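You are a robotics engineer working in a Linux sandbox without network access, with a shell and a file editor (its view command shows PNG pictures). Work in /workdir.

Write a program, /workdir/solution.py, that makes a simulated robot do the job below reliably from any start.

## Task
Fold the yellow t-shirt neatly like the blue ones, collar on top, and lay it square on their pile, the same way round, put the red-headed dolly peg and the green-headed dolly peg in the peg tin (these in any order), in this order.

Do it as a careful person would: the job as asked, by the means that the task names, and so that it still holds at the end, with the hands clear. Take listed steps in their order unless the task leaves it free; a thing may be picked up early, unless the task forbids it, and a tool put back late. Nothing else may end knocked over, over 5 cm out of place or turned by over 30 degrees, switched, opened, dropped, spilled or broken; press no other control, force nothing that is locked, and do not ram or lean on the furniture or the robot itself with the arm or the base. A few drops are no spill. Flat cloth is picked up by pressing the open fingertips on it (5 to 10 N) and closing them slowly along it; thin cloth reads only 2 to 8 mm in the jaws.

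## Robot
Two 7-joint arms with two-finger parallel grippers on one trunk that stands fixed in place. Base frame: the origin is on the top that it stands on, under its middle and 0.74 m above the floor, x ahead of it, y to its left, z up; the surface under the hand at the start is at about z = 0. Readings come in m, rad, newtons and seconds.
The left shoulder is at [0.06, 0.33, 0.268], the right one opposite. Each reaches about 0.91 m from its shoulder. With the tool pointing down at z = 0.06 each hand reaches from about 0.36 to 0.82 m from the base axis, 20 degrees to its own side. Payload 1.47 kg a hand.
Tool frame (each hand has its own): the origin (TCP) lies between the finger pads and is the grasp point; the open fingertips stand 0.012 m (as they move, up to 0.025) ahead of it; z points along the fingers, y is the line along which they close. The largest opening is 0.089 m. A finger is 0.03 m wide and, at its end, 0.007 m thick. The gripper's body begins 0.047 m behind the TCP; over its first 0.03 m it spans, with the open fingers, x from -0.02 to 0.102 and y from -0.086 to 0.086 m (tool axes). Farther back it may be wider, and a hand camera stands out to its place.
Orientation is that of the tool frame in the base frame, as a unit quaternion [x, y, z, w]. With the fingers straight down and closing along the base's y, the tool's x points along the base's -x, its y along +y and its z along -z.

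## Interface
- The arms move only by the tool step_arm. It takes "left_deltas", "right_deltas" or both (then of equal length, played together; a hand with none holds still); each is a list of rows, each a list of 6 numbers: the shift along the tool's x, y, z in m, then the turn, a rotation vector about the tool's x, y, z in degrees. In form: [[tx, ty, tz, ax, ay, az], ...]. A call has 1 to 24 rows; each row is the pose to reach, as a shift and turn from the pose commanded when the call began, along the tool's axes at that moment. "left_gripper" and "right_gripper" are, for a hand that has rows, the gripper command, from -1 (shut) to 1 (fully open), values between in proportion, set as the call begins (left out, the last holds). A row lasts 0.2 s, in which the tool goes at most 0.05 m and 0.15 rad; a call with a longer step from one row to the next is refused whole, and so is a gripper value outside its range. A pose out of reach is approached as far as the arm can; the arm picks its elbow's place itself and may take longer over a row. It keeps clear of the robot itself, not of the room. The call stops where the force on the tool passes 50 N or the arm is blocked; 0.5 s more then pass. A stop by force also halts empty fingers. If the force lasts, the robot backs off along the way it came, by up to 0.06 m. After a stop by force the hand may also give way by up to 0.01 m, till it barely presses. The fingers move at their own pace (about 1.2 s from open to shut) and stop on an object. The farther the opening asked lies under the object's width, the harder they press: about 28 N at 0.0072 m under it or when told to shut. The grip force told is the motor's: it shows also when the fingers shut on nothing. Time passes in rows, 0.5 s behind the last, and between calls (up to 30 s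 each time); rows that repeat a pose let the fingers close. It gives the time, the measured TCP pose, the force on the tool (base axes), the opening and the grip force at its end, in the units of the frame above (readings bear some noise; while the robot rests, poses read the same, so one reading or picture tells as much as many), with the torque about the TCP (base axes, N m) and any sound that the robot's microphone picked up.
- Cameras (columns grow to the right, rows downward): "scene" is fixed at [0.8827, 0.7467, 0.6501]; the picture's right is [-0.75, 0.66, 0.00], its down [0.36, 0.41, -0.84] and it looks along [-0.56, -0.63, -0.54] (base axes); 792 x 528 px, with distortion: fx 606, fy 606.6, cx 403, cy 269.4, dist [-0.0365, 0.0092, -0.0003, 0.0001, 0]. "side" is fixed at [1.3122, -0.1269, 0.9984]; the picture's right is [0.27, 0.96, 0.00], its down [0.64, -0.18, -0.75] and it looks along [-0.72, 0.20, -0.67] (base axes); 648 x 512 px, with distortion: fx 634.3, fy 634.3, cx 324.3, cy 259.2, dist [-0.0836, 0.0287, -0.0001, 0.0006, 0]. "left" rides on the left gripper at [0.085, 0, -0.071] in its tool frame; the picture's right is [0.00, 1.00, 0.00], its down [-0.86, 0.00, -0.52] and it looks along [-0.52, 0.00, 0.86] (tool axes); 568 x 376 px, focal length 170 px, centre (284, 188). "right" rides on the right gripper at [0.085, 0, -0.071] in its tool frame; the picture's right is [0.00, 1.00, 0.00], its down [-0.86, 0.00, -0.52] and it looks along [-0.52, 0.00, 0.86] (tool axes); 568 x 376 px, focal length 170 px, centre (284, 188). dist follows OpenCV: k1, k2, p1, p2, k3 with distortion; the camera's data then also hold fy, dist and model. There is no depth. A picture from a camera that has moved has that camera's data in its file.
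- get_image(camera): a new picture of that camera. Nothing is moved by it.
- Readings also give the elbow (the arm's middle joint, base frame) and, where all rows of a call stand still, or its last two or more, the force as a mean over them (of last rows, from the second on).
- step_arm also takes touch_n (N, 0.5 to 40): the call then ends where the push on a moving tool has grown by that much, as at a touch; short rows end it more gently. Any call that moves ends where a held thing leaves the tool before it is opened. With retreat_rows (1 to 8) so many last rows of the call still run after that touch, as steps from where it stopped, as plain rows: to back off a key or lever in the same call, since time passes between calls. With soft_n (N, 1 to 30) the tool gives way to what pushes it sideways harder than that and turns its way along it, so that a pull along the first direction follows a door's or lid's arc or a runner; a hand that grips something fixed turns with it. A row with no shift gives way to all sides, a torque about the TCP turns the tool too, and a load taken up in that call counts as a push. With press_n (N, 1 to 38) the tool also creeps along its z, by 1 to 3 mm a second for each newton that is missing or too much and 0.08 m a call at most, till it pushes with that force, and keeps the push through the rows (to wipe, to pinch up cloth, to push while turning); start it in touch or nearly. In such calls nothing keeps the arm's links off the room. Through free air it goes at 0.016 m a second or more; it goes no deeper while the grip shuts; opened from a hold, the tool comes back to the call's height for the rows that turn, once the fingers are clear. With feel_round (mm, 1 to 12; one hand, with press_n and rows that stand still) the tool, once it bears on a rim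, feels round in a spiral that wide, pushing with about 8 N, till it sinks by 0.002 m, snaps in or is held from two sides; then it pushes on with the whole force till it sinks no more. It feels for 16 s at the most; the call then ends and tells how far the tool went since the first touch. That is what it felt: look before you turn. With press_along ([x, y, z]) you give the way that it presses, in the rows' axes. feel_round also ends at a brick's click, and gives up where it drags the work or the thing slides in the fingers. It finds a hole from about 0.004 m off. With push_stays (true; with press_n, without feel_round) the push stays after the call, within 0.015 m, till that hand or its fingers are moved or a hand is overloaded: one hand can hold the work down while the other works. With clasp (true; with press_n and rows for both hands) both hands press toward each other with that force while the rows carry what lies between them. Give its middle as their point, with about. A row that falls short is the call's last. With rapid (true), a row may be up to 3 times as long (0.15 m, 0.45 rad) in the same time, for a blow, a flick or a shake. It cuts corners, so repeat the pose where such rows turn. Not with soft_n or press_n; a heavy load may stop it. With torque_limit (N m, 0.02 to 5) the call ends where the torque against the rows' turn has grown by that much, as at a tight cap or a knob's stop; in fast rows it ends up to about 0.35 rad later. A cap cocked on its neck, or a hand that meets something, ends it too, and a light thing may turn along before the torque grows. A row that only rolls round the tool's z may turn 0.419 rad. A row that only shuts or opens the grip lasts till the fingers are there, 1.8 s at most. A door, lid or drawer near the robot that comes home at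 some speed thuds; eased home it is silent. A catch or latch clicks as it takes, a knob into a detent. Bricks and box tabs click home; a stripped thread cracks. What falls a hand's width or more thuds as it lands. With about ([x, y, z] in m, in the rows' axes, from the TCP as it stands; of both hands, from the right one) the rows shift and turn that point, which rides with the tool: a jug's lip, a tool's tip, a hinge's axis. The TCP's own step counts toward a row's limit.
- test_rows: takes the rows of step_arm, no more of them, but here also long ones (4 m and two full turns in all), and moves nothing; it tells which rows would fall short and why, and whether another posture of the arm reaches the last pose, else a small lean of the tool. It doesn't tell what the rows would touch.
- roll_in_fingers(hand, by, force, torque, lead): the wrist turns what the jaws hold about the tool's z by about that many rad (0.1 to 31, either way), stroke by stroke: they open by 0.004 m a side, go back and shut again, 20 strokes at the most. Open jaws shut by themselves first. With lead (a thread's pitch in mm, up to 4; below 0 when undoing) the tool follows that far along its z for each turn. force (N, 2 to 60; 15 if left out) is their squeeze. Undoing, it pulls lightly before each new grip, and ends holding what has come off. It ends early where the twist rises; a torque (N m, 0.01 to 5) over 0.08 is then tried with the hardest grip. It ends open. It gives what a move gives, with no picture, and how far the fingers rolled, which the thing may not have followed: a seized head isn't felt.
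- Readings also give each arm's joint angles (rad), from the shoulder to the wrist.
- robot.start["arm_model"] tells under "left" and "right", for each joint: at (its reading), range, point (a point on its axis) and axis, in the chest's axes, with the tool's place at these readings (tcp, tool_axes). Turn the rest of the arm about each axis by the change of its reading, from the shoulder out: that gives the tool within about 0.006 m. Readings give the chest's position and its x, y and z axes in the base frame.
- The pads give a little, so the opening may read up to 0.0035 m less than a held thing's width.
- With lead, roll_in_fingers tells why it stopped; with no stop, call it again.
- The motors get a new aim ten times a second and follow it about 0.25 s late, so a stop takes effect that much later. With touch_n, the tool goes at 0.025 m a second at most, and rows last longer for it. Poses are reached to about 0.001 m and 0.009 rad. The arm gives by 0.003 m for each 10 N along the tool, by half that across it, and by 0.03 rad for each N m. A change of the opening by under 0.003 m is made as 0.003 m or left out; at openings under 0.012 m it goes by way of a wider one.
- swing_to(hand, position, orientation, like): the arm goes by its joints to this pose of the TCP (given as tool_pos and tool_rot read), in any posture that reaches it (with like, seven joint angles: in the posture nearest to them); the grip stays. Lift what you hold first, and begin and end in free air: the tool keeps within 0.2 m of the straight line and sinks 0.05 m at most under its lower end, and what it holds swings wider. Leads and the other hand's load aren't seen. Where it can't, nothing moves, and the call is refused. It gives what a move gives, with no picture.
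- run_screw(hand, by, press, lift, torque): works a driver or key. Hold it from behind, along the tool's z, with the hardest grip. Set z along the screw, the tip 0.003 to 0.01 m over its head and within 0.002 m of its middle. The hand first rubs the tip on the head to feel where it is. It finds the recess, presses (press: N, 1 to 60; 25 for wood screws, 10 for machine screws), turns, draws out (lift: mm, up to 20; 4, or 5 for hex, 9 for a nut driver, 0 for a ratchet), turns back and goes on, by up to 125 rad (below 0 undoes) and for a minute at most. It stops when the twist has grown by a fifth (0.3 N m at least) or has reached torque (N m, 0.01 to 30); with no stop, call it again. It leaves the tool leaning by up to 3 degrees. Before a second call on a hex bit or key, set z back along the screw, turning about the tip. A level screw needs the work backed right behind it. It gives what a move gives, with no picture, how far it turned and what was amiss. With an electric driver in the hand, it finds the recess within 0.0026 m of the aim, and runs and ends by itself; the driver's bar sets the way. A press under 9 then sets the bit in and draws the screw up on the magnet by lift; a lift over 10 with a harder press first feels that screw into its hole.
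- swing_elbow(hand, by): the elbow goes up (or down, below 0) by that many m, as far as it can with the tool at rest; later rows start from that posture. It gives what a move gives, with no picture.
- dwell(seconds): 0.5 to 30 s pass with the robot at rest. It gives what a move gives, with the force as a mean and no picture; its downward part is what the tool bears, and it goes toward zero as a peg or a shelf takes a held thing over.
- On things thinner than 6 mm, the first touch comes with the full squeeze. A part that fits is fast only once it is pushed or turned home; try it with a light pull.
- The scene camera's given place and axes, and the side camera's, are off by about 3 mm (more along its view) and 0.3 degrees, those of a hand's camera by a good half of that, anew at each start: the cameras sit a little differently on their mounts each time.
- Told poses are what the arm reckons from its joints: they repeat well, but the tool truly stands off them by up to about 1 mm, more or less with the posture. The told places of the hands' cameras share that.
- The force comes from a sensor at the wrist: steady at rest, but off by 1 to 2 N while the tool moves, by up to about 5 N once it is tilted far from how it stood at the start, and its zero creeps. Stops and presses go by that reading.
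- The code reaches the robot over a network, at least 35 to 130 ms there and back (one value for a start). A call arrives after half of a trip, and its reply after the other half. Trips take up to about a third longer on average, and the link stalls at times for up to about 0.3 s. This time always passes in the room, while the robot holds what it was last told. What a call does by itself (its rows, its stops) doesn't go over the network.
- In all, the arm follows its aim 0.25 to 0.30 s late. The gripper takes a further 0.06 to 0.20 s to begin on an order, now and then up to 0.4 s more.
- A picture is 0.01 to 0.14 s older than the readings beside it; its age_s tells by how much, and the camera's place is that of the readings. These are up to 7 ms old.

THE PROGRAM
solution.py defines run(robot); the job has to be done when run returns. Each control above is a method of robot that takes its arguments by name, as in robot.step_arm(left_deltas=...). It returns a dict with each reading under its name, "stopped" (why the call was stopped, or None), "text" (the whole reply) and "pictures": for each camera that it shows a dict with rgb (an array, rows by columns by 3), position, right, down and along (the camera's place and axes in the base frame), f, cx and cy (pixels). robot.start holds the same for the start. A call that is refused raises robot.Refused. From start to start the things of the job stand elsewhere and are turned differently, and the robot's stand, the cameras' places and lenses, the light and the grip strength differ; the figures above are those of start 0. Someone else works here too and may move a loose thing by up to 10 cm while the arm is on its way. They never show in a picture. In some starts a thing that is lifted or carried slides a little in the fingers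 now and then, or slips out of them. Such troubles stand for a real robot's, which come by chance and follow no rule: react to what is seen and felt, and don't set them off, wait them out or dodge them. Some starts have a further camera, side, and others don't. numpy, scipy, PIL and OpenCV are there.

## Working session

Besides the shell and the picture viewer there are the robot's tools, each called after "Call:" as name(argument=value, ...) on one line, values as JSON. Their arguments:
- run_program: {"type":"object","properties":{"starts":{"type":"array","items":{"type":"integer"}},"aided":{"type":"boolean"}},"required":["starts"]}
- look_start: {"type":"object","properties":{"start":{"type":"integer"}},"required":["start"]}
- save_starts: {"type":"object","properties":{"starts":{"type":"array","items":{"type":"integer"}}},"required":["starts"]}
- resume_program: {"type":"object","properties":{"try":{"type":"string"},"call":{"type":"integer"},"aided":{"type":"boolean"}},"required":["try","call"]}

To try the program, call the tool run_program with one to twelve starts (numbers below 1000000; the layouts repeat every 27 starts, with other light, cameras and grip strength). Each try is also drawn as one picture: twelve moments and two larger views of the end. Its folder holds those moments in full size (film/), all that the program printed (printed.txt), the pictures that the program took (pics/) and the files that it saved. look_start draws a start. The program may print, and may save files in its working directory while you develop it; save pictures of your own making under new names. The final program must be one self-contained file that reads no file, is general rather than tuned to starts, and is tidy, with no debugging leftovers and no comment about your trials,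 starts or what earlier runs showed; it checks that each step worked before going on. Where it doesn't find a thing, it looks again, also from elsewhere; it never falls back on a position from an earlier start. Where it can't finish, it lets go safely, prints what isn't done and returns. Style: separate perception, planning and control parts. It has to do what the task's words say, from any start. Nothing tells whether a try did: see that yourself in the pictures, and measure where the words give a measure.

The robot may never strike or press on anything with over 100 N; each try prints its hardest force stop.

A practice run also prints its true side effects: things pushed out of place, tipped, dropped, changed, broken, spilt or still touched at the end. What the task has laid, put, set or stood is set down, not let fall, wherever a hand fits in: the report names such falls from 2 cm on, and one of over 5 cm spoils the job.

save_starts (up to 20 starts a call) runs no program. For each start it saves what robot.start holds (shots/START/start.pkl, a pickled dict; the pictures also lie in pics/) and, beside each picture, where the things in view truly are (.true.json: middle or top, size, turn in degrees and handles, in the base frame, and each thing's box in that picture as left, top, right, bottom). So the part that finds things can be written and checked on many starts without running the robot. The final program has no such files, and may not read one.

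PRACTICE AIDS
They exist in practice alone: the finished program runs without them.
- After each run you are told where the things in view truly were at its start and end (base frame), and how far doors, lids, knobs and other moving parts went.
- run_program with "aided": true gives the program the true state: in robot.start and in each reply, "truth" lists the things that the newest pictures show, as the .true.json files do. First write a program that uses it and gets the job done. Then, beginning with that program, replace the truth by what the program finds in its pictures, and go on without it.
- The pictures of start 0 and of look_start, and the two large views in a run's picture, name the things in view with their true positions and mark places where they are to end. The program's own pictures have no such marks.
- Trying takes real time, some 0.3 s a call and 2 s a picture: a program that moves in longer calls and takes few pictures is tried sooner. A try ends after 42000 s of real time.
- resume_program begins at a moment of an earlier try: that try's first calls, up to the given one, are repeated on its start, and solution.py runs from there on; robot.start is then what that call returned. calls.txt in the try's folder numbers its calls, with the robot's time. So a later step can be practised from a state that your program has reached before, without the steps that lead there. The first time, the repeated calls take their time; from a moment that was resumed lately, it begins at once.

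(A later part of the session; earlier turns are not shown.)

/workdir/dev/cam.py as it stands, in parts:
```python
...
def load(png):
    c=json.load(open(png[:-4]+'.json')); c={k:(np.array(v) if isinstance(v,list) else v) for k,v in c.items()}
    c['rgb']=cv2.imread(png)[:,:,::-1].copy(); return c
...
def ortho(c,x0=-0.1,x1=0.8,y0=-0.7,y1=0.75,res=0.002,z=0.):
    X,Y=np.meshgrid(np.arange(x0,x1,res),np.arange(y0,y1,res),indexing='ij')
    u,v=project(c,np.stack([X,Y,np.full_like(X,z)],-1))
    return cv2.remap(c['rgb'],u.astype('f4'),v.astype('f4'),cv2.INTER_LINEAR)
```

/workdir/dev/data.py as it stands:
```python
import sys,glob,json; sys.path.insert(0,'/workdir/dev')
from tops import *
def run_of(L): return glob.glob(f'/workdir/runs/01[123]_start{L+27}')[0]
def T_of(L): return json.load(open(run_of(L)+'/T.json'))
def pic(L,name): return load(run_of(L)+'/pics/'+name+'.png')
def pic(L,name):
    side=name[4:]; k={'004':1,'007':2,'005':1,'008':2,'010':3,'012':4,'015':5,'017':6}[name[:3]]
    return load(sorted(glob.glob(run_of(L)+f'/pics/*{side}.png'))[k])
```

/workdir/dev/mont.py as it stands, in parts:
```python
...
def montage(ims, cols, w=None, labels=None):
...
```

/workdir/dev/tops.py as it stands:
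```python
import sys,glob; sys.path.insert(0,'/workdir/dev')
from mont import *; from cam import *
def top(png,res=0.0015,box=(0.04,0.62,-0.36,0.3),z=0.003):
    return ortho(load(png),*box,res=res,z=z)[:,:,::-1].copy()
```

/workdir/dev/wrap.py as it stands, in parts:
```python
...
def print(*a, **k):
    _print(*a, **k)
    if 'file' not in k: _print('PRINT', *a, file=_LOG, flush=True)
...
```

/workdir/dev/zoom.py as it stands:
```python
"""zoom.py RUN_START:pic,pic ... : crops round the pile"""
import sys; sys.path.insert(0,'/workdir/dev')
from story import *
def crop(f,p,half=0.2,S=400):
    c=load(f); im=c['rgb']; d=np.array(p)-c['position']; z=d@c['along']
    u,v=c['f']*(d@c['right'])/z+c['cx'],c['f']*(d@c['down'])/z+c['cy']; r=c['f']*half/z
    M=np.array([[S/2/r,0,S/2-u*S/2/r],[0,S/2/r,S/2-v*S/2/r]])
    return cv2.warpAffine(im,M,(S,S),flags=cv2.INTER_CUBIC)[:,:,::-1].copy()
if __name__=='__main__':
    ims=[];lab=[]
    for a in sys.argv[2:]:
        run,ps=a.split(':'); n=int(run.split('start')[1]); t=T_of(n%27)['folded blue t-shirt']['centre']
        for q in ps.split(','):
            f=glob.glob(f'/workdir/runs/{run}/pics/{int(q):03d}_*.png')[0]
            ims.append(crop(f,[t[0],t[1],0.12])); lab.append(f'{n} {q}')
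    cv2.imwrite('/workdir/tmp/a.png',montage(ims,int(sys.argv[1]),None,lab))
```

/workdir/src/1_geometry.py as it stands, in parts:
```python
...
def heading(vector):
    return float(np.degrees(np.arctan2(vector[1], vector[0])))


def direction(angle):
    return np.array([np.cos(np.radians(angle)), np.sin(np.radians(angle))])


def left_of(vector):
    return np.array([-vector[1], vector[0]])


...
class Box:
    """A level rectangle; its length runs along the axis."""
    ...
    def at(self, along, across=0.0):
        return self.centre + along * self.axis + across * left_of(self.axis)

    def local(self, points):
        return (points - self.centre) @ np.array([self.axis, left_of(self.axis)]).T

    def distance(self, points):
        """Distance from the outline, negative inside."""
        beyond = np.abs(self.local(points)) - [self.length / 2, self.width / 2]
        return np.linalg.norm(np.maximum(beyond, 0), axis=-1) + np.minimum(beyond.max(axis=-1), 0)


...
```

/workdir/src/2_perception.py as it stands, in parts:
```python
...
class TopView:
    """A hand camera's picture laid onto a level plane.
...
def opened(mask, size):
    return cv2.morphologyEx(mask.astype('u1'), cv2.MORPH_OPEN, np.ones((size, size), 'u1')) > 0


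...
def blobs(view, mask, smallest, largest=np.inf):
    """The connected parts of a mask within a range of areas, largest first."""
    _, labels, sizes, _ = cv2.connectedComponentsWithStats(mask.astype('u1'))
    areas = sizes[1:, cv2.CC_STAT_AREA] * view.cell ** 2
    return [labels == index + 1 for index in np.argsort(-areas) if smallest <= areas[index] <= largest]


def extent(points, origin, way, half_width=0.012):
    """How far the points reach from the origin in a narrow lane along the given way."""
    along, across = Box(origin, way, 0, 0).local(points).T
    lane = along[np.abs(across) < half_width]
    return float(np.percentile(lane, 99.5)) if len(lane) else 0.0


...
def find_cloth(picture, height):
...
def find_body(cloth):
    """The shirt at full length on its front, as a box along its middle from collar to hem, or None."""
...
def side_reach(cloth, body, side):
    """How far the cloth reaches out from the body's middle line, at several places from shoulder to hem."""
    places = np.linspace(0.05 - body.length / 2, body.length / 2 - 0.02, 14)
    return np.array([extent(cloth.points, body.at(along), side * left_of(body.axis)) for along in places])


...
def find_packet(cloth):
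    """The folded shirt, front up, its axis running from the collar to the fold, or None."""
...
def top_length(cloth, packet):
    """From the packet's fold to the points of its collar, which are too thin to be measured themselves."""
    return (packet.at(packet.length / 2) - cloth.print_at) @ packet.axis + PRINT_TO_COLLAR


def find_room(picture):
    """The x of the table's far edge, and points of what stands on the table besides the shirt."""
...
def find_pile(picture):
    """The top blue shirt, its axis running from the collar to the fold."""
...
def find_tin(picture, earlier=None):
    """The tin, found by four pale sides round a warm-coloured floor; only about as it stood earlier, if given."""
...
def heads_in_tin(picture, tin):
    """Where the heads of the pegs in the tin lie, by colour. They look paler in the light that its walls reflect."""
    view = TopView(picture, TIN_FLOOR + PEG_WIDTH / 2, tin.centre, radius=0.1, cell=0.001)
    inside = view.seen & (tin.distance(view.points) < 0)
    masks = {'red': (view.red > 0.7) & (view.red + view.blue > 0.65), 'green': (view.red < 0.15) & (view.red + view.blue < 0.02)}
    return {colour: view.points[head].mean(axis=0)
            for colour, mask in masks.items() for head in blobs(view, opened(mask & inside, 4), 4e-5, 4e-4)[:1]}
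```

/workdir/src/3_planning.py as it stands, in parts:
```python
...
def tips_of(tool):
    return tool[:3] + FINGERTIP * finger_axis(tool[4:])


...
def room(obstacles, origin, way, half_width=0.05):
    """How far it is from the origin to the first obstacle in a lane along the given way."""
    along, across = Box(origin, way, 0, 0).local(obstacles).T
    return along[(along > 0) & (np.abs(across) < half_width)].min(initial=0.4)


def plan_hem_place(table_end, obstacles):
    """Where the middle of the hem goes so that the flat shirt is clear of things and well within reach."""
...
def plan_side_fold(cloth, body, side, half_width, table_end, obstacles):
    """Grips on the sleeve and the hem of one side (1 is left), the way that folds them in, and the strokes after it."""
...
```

View /workdir/tmp/a.png

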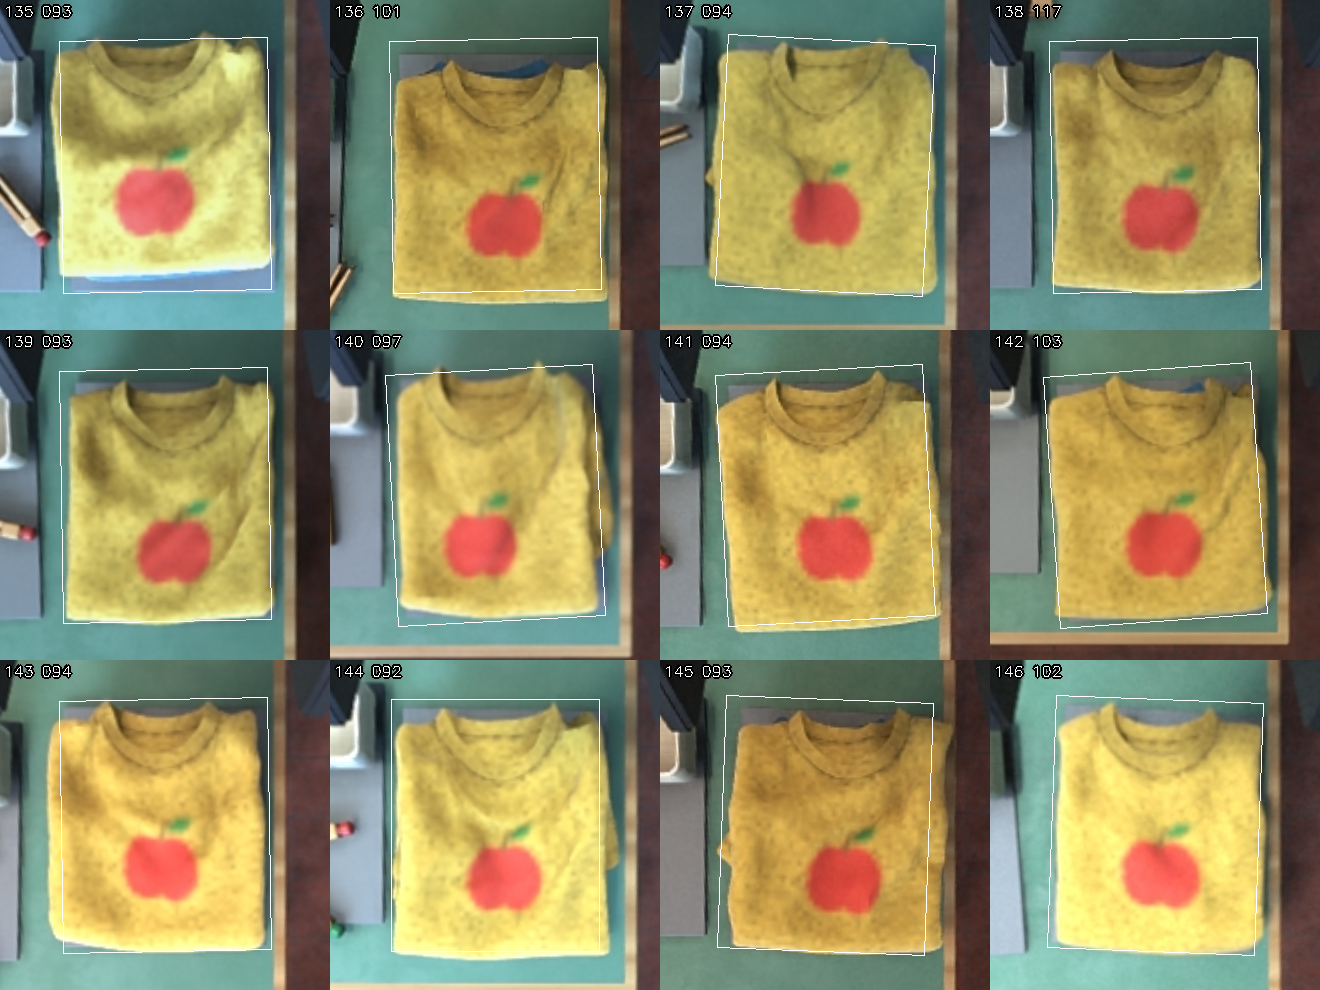

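```bash
cd /workdir && cat > dev/stages.py <<'EOF'
"""stages.py RUN starts: right-camera looks at the shirt (no log needed)"""
import sys; sys.path.insert(0,'/workdir/dev')
from zoom import *
ims=[];lab=[];N=6
for n in sys.argv[2:]:
    run=f'/workdir/runs/{sys.argv[1]}_start{n}'
    F=sorted(glob.glob(run+'/pics/*right.png'))[1:]
    for f in F[-N:]:
        p=load(f); c=find_cloth(p,.006); m=(c.points.min(0)+c.points.max(0))/2; S=300; h=.25
        ims.append(ortho(p,m[0]-h,m[0]+h,m[1]-h,m[1]+h,res=2*h/S,z=.006)[:S,:S,::-1].copy()); lab.append(f'{n} {f[-13:-10]}')
cv2.imwrite('/workdir/tmp/a.png',montage(ims,N,None,lab))
EOF
python3 dev/stages.py 033 140 144 145 137; cat > tmp/t5.py <<'EOF'
import sys; sys.path.insert(0,'/workdir/dev')
from zoom import *
for run in sorted(glob.glob(f'/workdir/runs/{sys.argv[1]}_*')):
    n=int(run[-3:]); b=T_of(n%27)['folded blue t-shirt']; t=b['centre']; s=str(n)
    for f in sorted(glob.glob(run+'/pics/*right.png'))[-2:]:
        c=find_cloth(load(f),.01); k=find_packet(c); s+=' | L%.0f W%.0f top %.0f'%(k.length*1e3,k.width*1e3,top_length(c,k)*1e3) if k else ' | none'
    F=[f for f in sorted(glob.glob(run+'/pics/*left.png'))[1:] if np.linalg.norm(np.array(json.load(open(f[:-3]+'json'))['position'][:2])-t[:2]-[.015,0])<.05]
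    p=load(F[-1]); c=find_cloth(p,.062); k=find_packet(c); B=Box(np.array(t[:2]),direction(b['yaw']-90),0,0)
    c2=find_cloth(p,.052); lo=np.percentile(B.local(c2.points)[:,0],.02); hi=np.percentile(B.local(c.points)[:,0],99.8)
    s+=' | on pile top %.0f  ends %.0f %.0f len %.0f'%(top_length(c,k)*1e3,lo*1e3,hi*1e3,(hi-lo)*1e3)
    P=find_pile(load(F[0])); c=TopView(load(F[0]),.035); m=blobs(c,opened((c.blue-c.red>.25)&(c.blue>.1),2),.03,.06)[0]; q=B.local(c.points[m])[:,0]
    s+=' | blue %.0f %.0f found c%.0f L%.0f'%(np.percentile(q,.02)*1e3,np.percentile(q,99.8)*1e3,B.local(P.centre)[0]*1e3,P.length*1e3)
    print(s)
EOF
python3 tmp/t5.py 033; python3 -c "
import json;T=json.load(open('/workdir/start0/pics/000_side.true.json')) if __import__('os').path.exists('/workdir/start0/pics/000_side.true.json') else None
print(T)" | cut -c1-1500; ls start0/pics shots 2>/dev/null | head -20; python3 -c "
import sys;sys.path.insert(0,'/workdir/dev')
from data import *
T=T_of(0);print(T['folded blue t-shirt']);print(T['yellow t-shirt'])"
```

```text
135 | L216 W186 top 227 | L215 W186 top 227 | on pile top 213  ends -120 91 len 211 | blue -108 116 found c-1 L230
136 | L208 W187 top 222 | L210 W191 top 224 | on pile top 224  ends -94 123 len 216 | blue -102 118 found c4 L226
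137 | L218 W194 top 225 | L214 W194 top 227 | on pile top 226  ends -115 113 len 229 | blue -108 114 found c-1 L229
138 | L209 W184 top 222 | L209 W184 top 223 | on pile top 221  ends -102 113 len 215 | blue -106 113 found c-1 L225
139 | L212 W185 top 221 | L212 W186 top 221 | on pile top 216  ends -106 113 len 219 | blue -104 114 found c0 L224
140 | L221 W190 top 224 | L218 W196 top 225 | on pile top 217  ends -118 107 len 225 | blue -108 113 found c-2 L227
141 | L222 W192 top 229 | L220 W194 top 231 | on pile top 227  ends -110 118 len 228 | blue -104 117 found c1 L227
142 | L216 W191 top 220 | L213 W191 top 221 | on pile top 220  ends -111 108 len 220 | blue -106 115 found c-1 L227
143 | L217 W187 top 228 | L217 W188 top 228 | on pile top 227  ends -113 110 len 223 | blue -107 113 found c-2 L228
144 | L217 W185 top 224 | L214 W185 top 224 | on pile top 223  ends -110 116 len 226 | blue -106 116 found c1 L230
145 | L214 W193 top 219 | L213 W194 top 221 | on pile top 220  ends -108 113 len 221 | blue -106 115 found c-0 L227
146 | L212 W185 top 224 | L213 W185 top 225 | on pile top 225  ends -110 113 len 223 | blue -106 114 found c0 L225
None
shots:
0
1
10
11
12
13
14
15
16
17
18
19
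2
20
21
22
23
24
25
{'name': 'folded blue t-shirt', 'centre': [0.519, 0.51, 0.039], 'size': [0.189, 0.229, 0.021], 'yaw': 91.0, 'tilt': 0, 'foot_top_z': [0.029, 0.05]}
{'name': 'yellow t-shirt', 'centre': [0.316, -0.126, 0.032], 'corners': [[0.206, -0.192, 0.009], [0.287, -0.232, 0.002], [0.403, -0.041, 0.003], [0.35, -0.019, 0.004]], 'top_z': 0.111, 'own_corners': [[0.299, -0.049, 0.001], [0.318, -0.119, 0.001], [0.225, -0.19, 0.001], [0.384, -0.06, 0.001]], 'lies_open': 0.21, 'neck': [0.306, -0.213, 0.005]}
```

View /workdir/tmp/a.png

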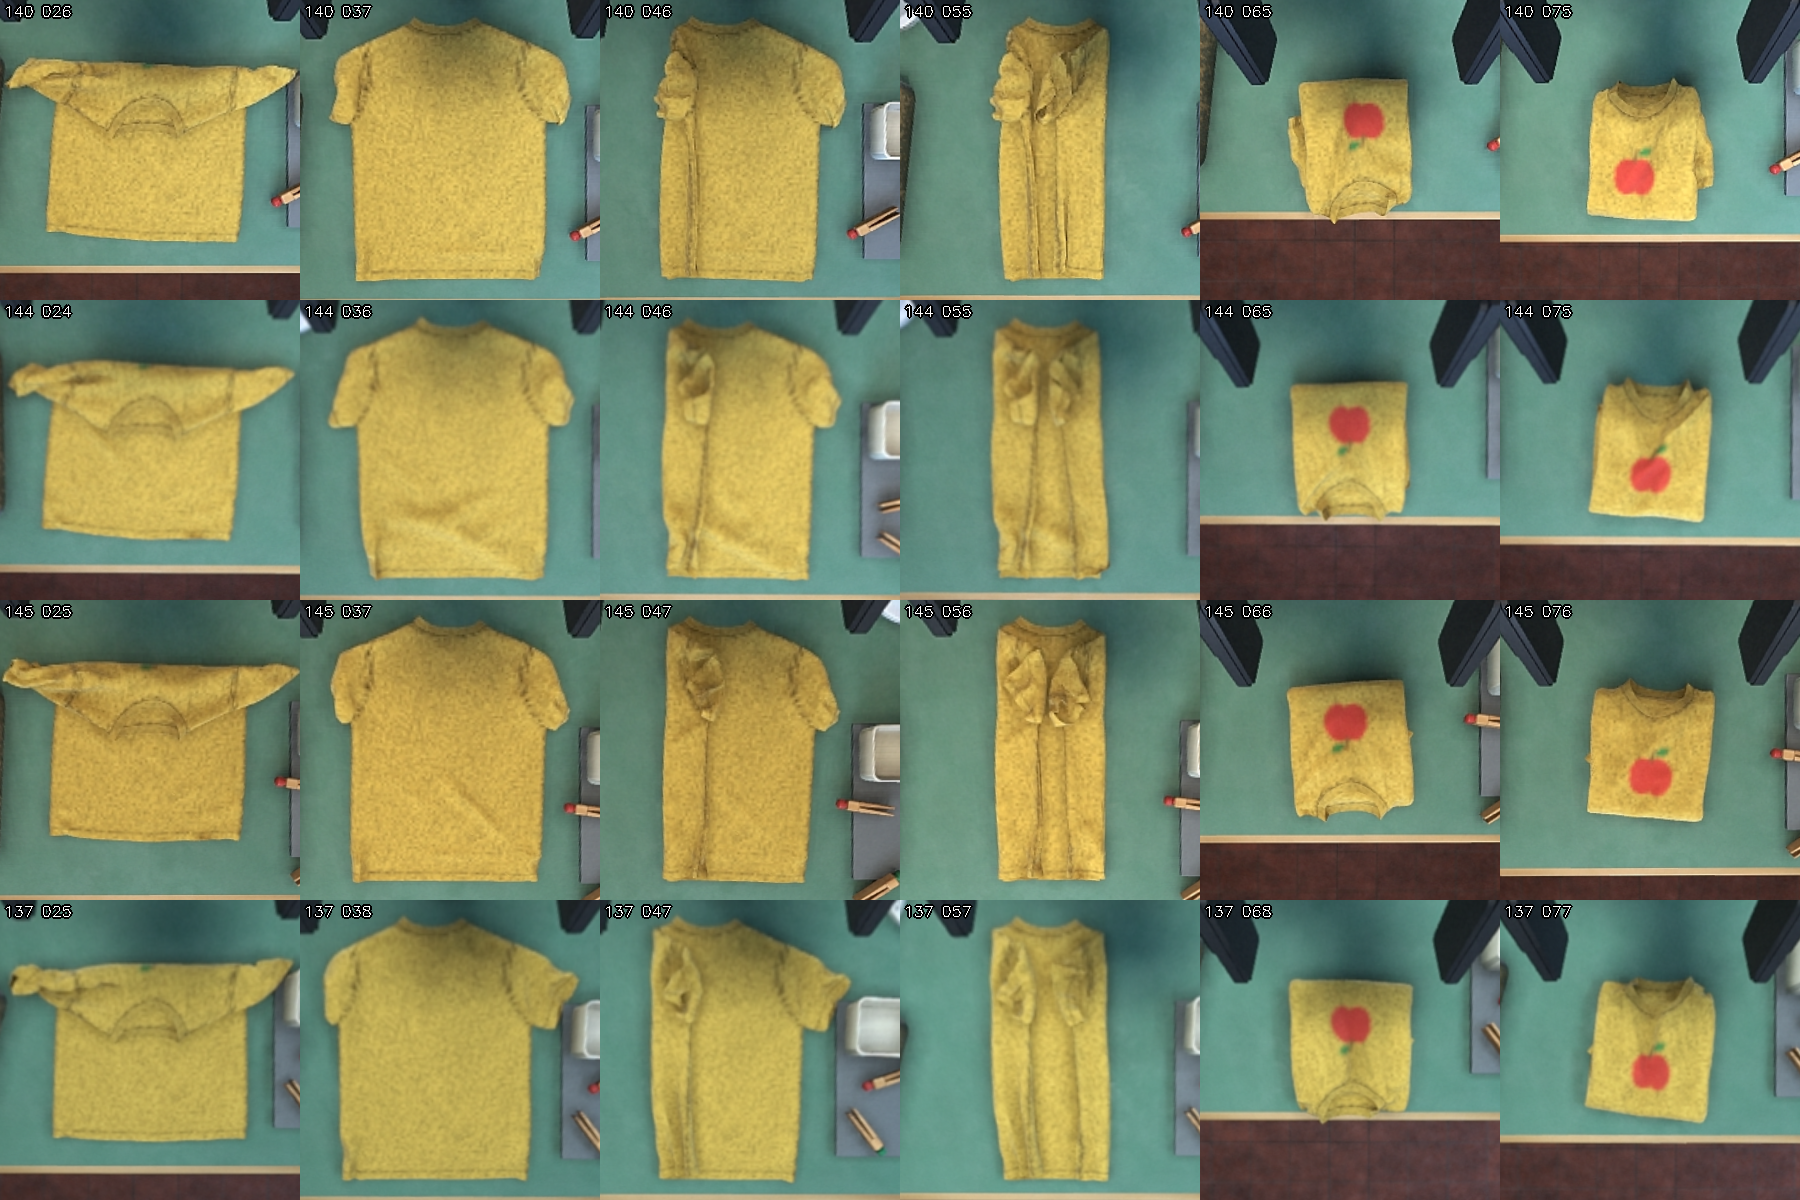

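```bash
cd /workdir && cat > tmp/t6.py <<'EOF'
import sys; sys.path.insert(0,'/workdir/dev')
from zoom import *
ims=[];lab=[]
for run in sorted(glob.glob(f'/workdir/runs/{sys.argv[1]}_*')):
    n=int(run[-3:]); F=sorted(glob.glob(run+'/pics/*right.png'))[1:]
    te,ob=find_room(load(F[0])); hp=plan_hem_place(te,ob)
    B=[]
    for f in F[1:]:
        c=find_cloth(load(f),.005); b=find_body(c)
        if b is not None and b.length>.4: B.append((f,c,b))
    f,c,b=B[-3]; s=f'{n} hem {hp.round(3)}'
    for k,side in ((-3,-1),(-2,1)):
        f,c,b=B[k]; out=side*left_of(b.axis); m=b.at(.1-b.length/2)
        edge,space=extent(c.points,m,out),room(ob,m,out)
        g,w,st=plan_side_fold(c,b,side,.09,te,ob); h='right' if side<0 else 'left'
        grip=(tips_of(g[h])[:2]-m)@out; end=(tips_of(w[h][-1])[:2]-m)@out
        r=side_reach(B[k+1][1],B[k+1][2],side)
        s+=' | edge %3.0f space %3.0f grip %3.0f end %3.0f yaw %4.0f sl %3.0f body %3.0f'%(edge*1e3,space*1e3,grip*1e3,end*1e3,g[h][3],r[:5].max()*1e3,np.median(r[5:])*1e3)
    print(s)
    for k in (-3,-1):
        f,c,b=B[k]; m=b.at(.1-b.length/2,-.1 if k==-3 else 0); S=230; h=.14
        ims.append(ortho(load(f),m[0]-h,m[0]+h,m[1]-h,m[1]+h,res=2*h/S,z=.006)[:S,:S,::-1].copy()); lab.append(f'{n} {f[-13:-10]}')
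cv2.imwrite('/workdir/tmp/a.png',montage(ims,6,None,lab))
EOF
python3 tmp/t6.py 033
```

```text
135 hem [0.545 0.02 ] | edge 186 space 400 grip 175 end  36 yaw  180 sl  93 body  95 | edge 199 space 400 grip 188 end  23 yaw  179 sl  87 body  87
136 hem [ 0.545 -0.08 ] | edge  83 space 400 grip  72 end  74 yaw  180 sl  88 body  88 | edge  92 space 400 grip  81 end  74 yaw  181 sl  93 body  97
137 hem [ 0.53 -0.02] | edge 179 space 271 grip 168 end  43 yaw  180 sl  91 body  89 | edge 233 space 224 grip 206 end  44 yaw   90 sl  97 body 102
138 hem [ 0.545 -0.05 ] | edge 198 space 400 grip 187 end  24 yaw  180 sl  82 body  80 | edge 186 space 400 grip 175 end  36 yaw  178 sl  99 body  97
139 hem [ 0.53 -0.06] | edge 193 space 400 grip 182 end  29 yaw  180 sl  89 body  90 | edge 189 space 400 grip 178 end  33 yaw  179 sl  90 body  88
140 hem [ 0.53 -0.04] | edge 179 space 241 grip 164 end  70 yaw  -90 sl 104 body  95 | edge 199 space 246 grip 188 end  23 yaw  178 sl  79 body  73
141 hem [ 0.53 -0.03] | edge 200 space 264 grip 174 end  37 yaw  180 sl  90 body  86 | edge 197 space 228 grip 186 end  25 yaw  178 sl  93 body  93
142 hem [ 0.545 -0.06 ] | edge 190 space 400 grip 179 end  32 yaw  180 sl  90 body  80 | edge 192 space 400 grip 181 end  30 yaw  178 sl 103 body  98
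143 hem [ 0.545 -0.07 ] | edge 195 space 400 grip 184 end  27 yaw  179 sl  81 body  83 | edge 189 space 400 grip 178 end  33 yaw  178 sl  94 body  89
144 hem [ 0.53 -0.05] | edge 187 space 269 grip 176 end  35 yaw  180 sl  87 body  90 | edge 190 space 246 grip 179 end  32 yaw  180 sl  92 body 100
145 hem [0.545 0.01 ] | edge 194 space 288 grip 183 end  28 yaw  180 sl  87 body  85 | edge 185 space 400 grip 174 end  37 yaw  178 sl  89 body  87
146 hem [0.53 0.04] | edge 193 space 259 grip 169 end  42 yaw  180 sl  90 body  83 | edge 188 space 236 grip 177 end  34 yaw  178 sl  89 body  96
```

View /workdir/tmp/a.png

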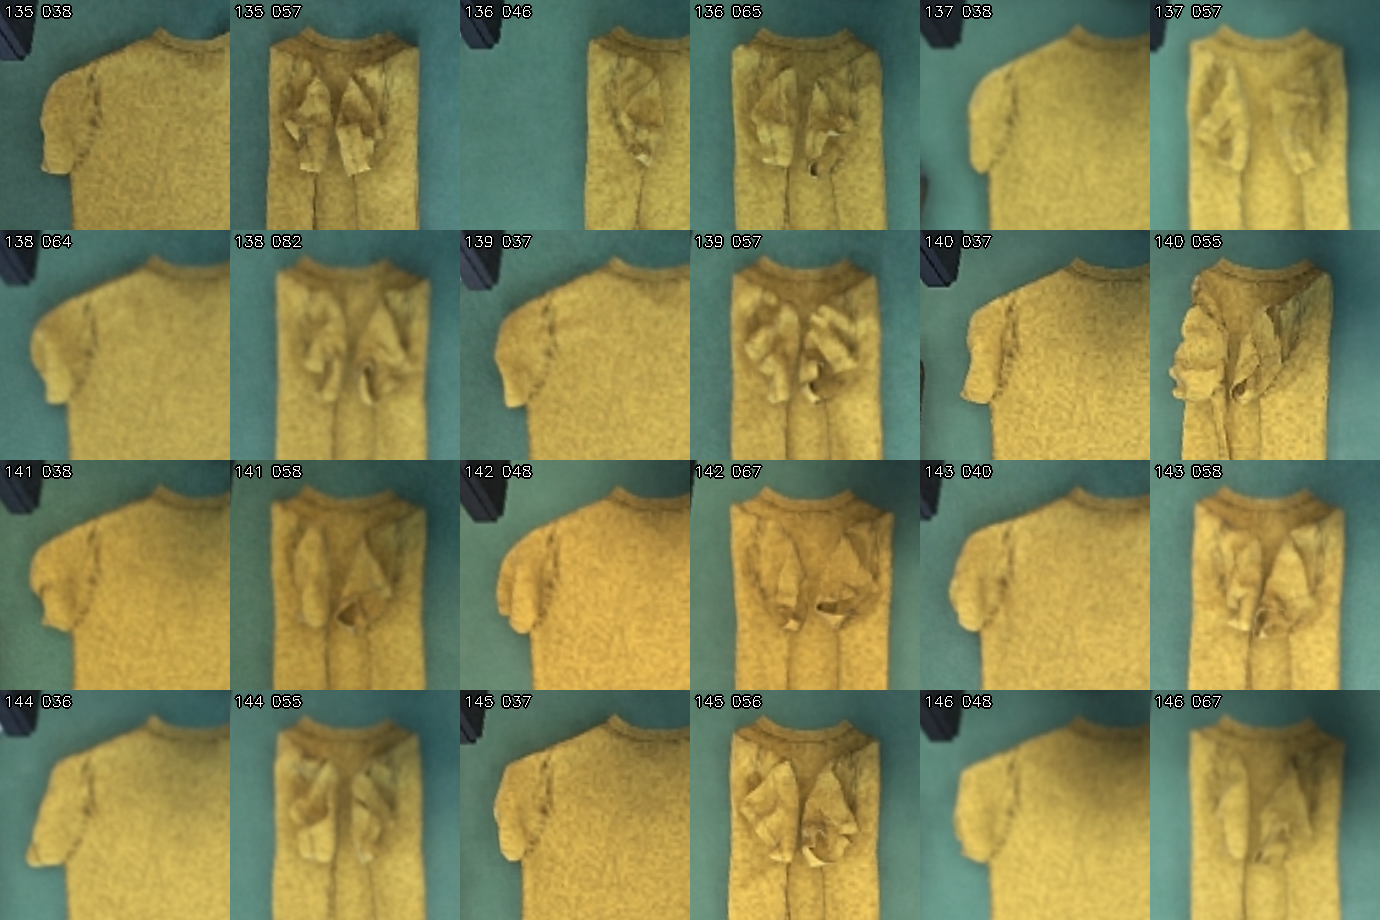

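```bash
cd /workdir && cat > tmp/t7.py <<'EOF'
import sys; sys.path.insert(0,'/workdir/dev')
from zoom import *
print([T_of(L).get('ironing basket') for L in range(6)])
import pickle
bk={135:(.478,-.379,-171),137:(.384,-.399,165),140:(.343,-.408,174),141:(.383,-.406,177),144:(.343,-.427,-179),145:(.409,-.355,178),146:(.322,-.345,173)}
size=[T_of(L)['ironing basket']['size'] for L in range(27) if 'ironing basket' in T_of(L)][0]
ims=[];lab=[]
for n,(x,y,a) in bk.items():
    run=f'/workdir/runs/033_start{n}'; F=sorted(glob.glob(run+'/pics/*right.png'))[1:]
    p=load(F[0]); te,ob=find_room(p); hp=plan_hem_place(te,ob); B=Box(np.array([x,y]),direction(a),size[0],size[1])
    near=ob[(B.distance(ob)<.06)]
    s=f'{n} hem {hp}'
    for xx in (.17,.2,.23,.26,.3,.4,.5):
        ys=np.arange(hp[1],-.7,-.001); P=np.stack([np.full_like(ys,xx),ys],1); d=B.distance(P)
        s+=' | x%.2f true %s seen %.0f'%(xx,'%.0f'%((hp[1]-ys[d<0][0])*1e3) if (d<0).any() else '-',room(ob,np.array([xx,hp[1]]),np.array([0,-1.]),.01)*1e3)
    print(s)
    S=330;res=.7/S
    im=ortho(p,0,.7,-.45,.25,res=res,z=0)[:S,:S,::-1].copy()
    cv2.polylines(im,[np.array([((B.at(i*size[0]/2,j*size[1]/2)-[0,-.45])[::-1])/res for i,j in ((1,1),(1,-1),(-1,-1),(-1,1))]).round().astype('i4')],True,(255,255,255),1)
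    for q in ob:
        u,v=((q-[0,-.45])[::-1]/res).round().astype(int)
        if 0<=u<S and 0<=v<S: im[v,u]=(0,0,255)
    ims.append(im);lab.append(str(n))
cv2.imwrite('/workdir/tmp/a.png',montage(ims,4,None,lab))
EOF
python3 tmp/t7.py
```

```text
[None, None, None, None, None, None]
135 hem [0.545 0.02 ] | x0.17 true - seen 400 | x0.20 true - seen 400 | x0.23 true - seen 400 | x0.26 true - seen 400 | x0.30 true - seen 400 | x0.40 true 300 seen 300 | x0.50 true 285 seen 284
137 hem [ 0.53 -0.02] | x0.17 true - seen 400 | x0.20 true - seen 400 | x0.23 true 394 seen 322 | x0.26 true 282 seen 256 | x0.30 true 243 seen 242 | x0.40 true 270 seen 264 | x0.50 true 297 seen 292
140 hem [ 0.53 -0.04] | x0.17 true - seen 400 | x0.20 true 342 seen 266 | x0.23 true 246 seen 252 | x0.26 true 249 seen 250 | x0.30 true 253 seen 254 | x0.40 true 264 seen 264 | x0.50 true - seen 280
141 hem [ 0.53 -0.03] | x0.17 true - seen 400 | x0.20 true - seen 400 | x0.23 true - seen 292 | x0.26 true 260 seen 260 | x0.30 true 262 seen 258 | x0.40 true 267 seen 266 | x0.50 true 272 seen 272
144 hem [ 0.53 -0.05] | x0.17 true - seen 400 | x0.20 true 270 seen 274 | x0.23 true 269 seen 268 | x0.26 true 269 seen 268 | x0.30 true 268 seen 268 | x0.40 true 266 seen 266 | x0.50 true - seen 290
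145 hem [0.545 0.01 ] | x0.17 true - seen 400 | x0.20 true - seen 400 | x0.23 true - seen 400 | x0.26 true - seen 270 | x0.30 true 252 seen 252 | x0.40 true 255 seen 254 | x0.50 true 259 seen 260
146 hem [0.53 0.04] | x0.17 true 434 seen 400 | x0.20 true 260 seen 262 | x0.23 true 263 seen 260 | x0.26 true 267 seen 264 | x0.30 true 272 seen 270 | x0.40 true 284 seen 282 | x0.50 true - seen 318
```

View /workdir/tmp/a.png

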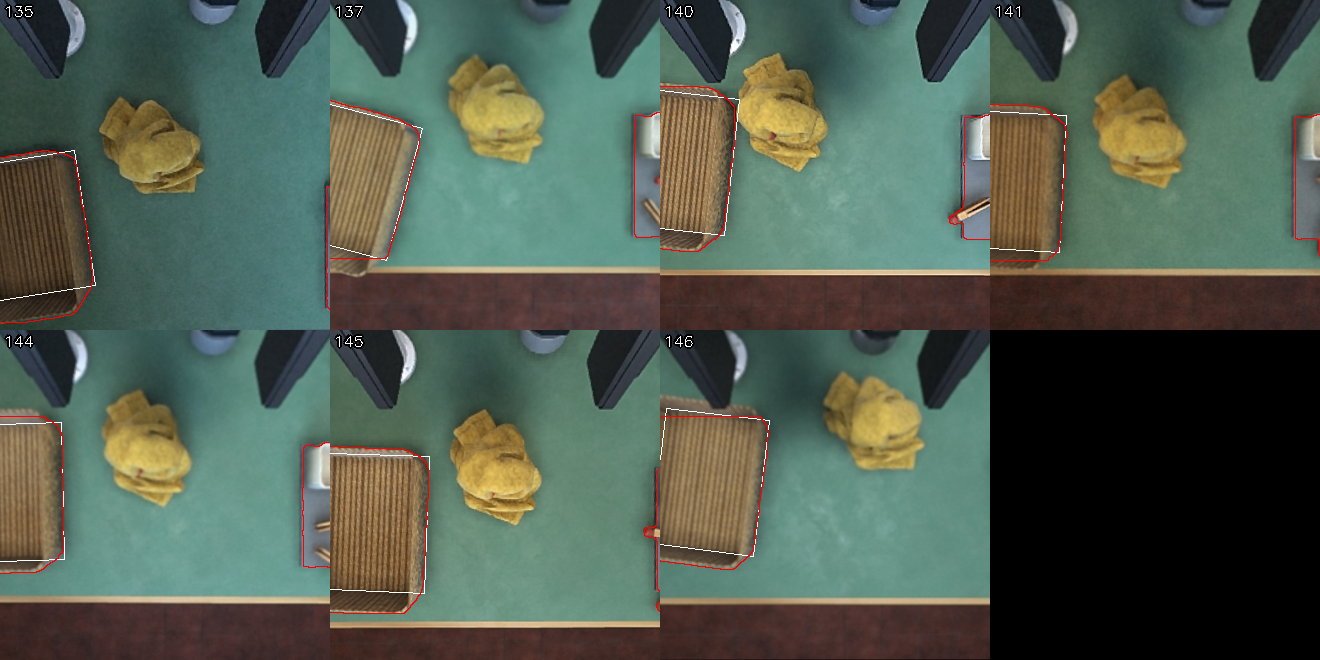

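```bash
cd /workdir && cat > tmp/t8.py <<'EOF'
import sys; sys.path.insert(0,'/workdir/dev')
from zoom import *
ims=[];lab=[]
def show(f,name):
    p=load(f); t=find_tin(p)
    if t is None: print(name,'no tin'); return
    print(name,t.centre.round(3),round(heading(t.axis)),heads_in_tin(p,t))
    S=250;h=.08;m=t.centre
    ims.append(ortho(p,m[0]-h,m[0]+h,m[1]-h,m[1]+h,res=2*h/S,z=.02)[:S,:S,::-1].copy()); lab.append(name)
for k in ('120','135','136','138','140','142','143','146','150','162'): show(f'/workdir/runs/033_start136/pics/{k}_left.png','136 '+k)
for n in (135,137,138,140,141,142,143,144,145,146): show(sorted(glob.glob(f'/workdir/runs/033_start{n}/pics/*left.png'))[-1],str(n))
cv2.imwrite('/workdir/tmp/a.png',montage(ims,5,None,lab))
EOF
python3 tmp/t8.py
```

```text
136 120 [0.462 0.175] 88 {'red': array([0.47798295, 0.1379375 ])}
136 135 [0.462 0.175] 88 {'red': array([0.47949733, 0.13755615])}
136 136 [0.462 0.175] 88 {'red': array([0.47925389, 0.13734197])}
136 138 [0.462 0.175] 88 {'red': array([0.4783961, 0.1379026]), 'green': array([0.44939744, 0.13934615])}
136 140 [0.462 0.175] 90 {'red': array([0.47986702, 0.13523404]), 'green': array([0.45109524, 0.13758095])}
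136 142 [0.462 0.175] 88 {'red': array([0.47875723, 0.13774566])}
136 143 [0.462 0.175] 88 {'red': array([0.47893407, 0.13748901])}
136 146 [0.462 0.172] 88 {'red': array([0.47797386, 0.13677778]), 'green': array([0.44846753, 0.13820779])}
136 150 [0.462 0.175] 88 {'red': array([0.47939884, 0.13759538])}
136 162 [0.462 0.175] 88 {'red': array([0.4791413 , 0.13799457])}
135 [0.444 0.307] 90 {'red': array([0.46552571, 0.34679429]), 'green': array([0.43111702, 0.27214894])}
137 [0.285 0.262] 86 {'red': array([0.30190854, 0.22017683]), 'green': array([0.27213077, 0.30331538])}
138 [0.447 0.205] 90 {'red': array([0.46524378, 0.16552239]), 'green': array([0.4335    , 0.24335385])}
140 [0.288 0.256] 90 {'red': array([0.307     , 0.21876974]), 'green': array([0.2730463 , 0.29502778])}
141 [0.3   0.256] 90 {'red': array([0.31466082, 0.29611696]), 'green': array([0.28956338, 0.29577465])}
142 [0.438 0.208] 90 {'red': array([0.46088652, 0.24297163]), 'green': array([0.42557273, 0.24214545])}
143 [0.441 0.184] 90 {'red': array([0.46333918, 0.21546199]), 'green': array([0.42620611, 0.21431298])}
144 [0.291 0.256] 90 {'red': array([0.27653714, 0.29609714]), 'green': array([0.31362162, 0.29225225])}
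145 [0.348 0.31 ] 90 {'red': array([0.36422283, 0.2759837 ]), 'green': array([0.3357757, 0.3506729])}
146 [0.294 0.334] 94 {'red': array([0.31525954, 0.37400763]), 'green': array([0.28038261, 0.37094783])}
```

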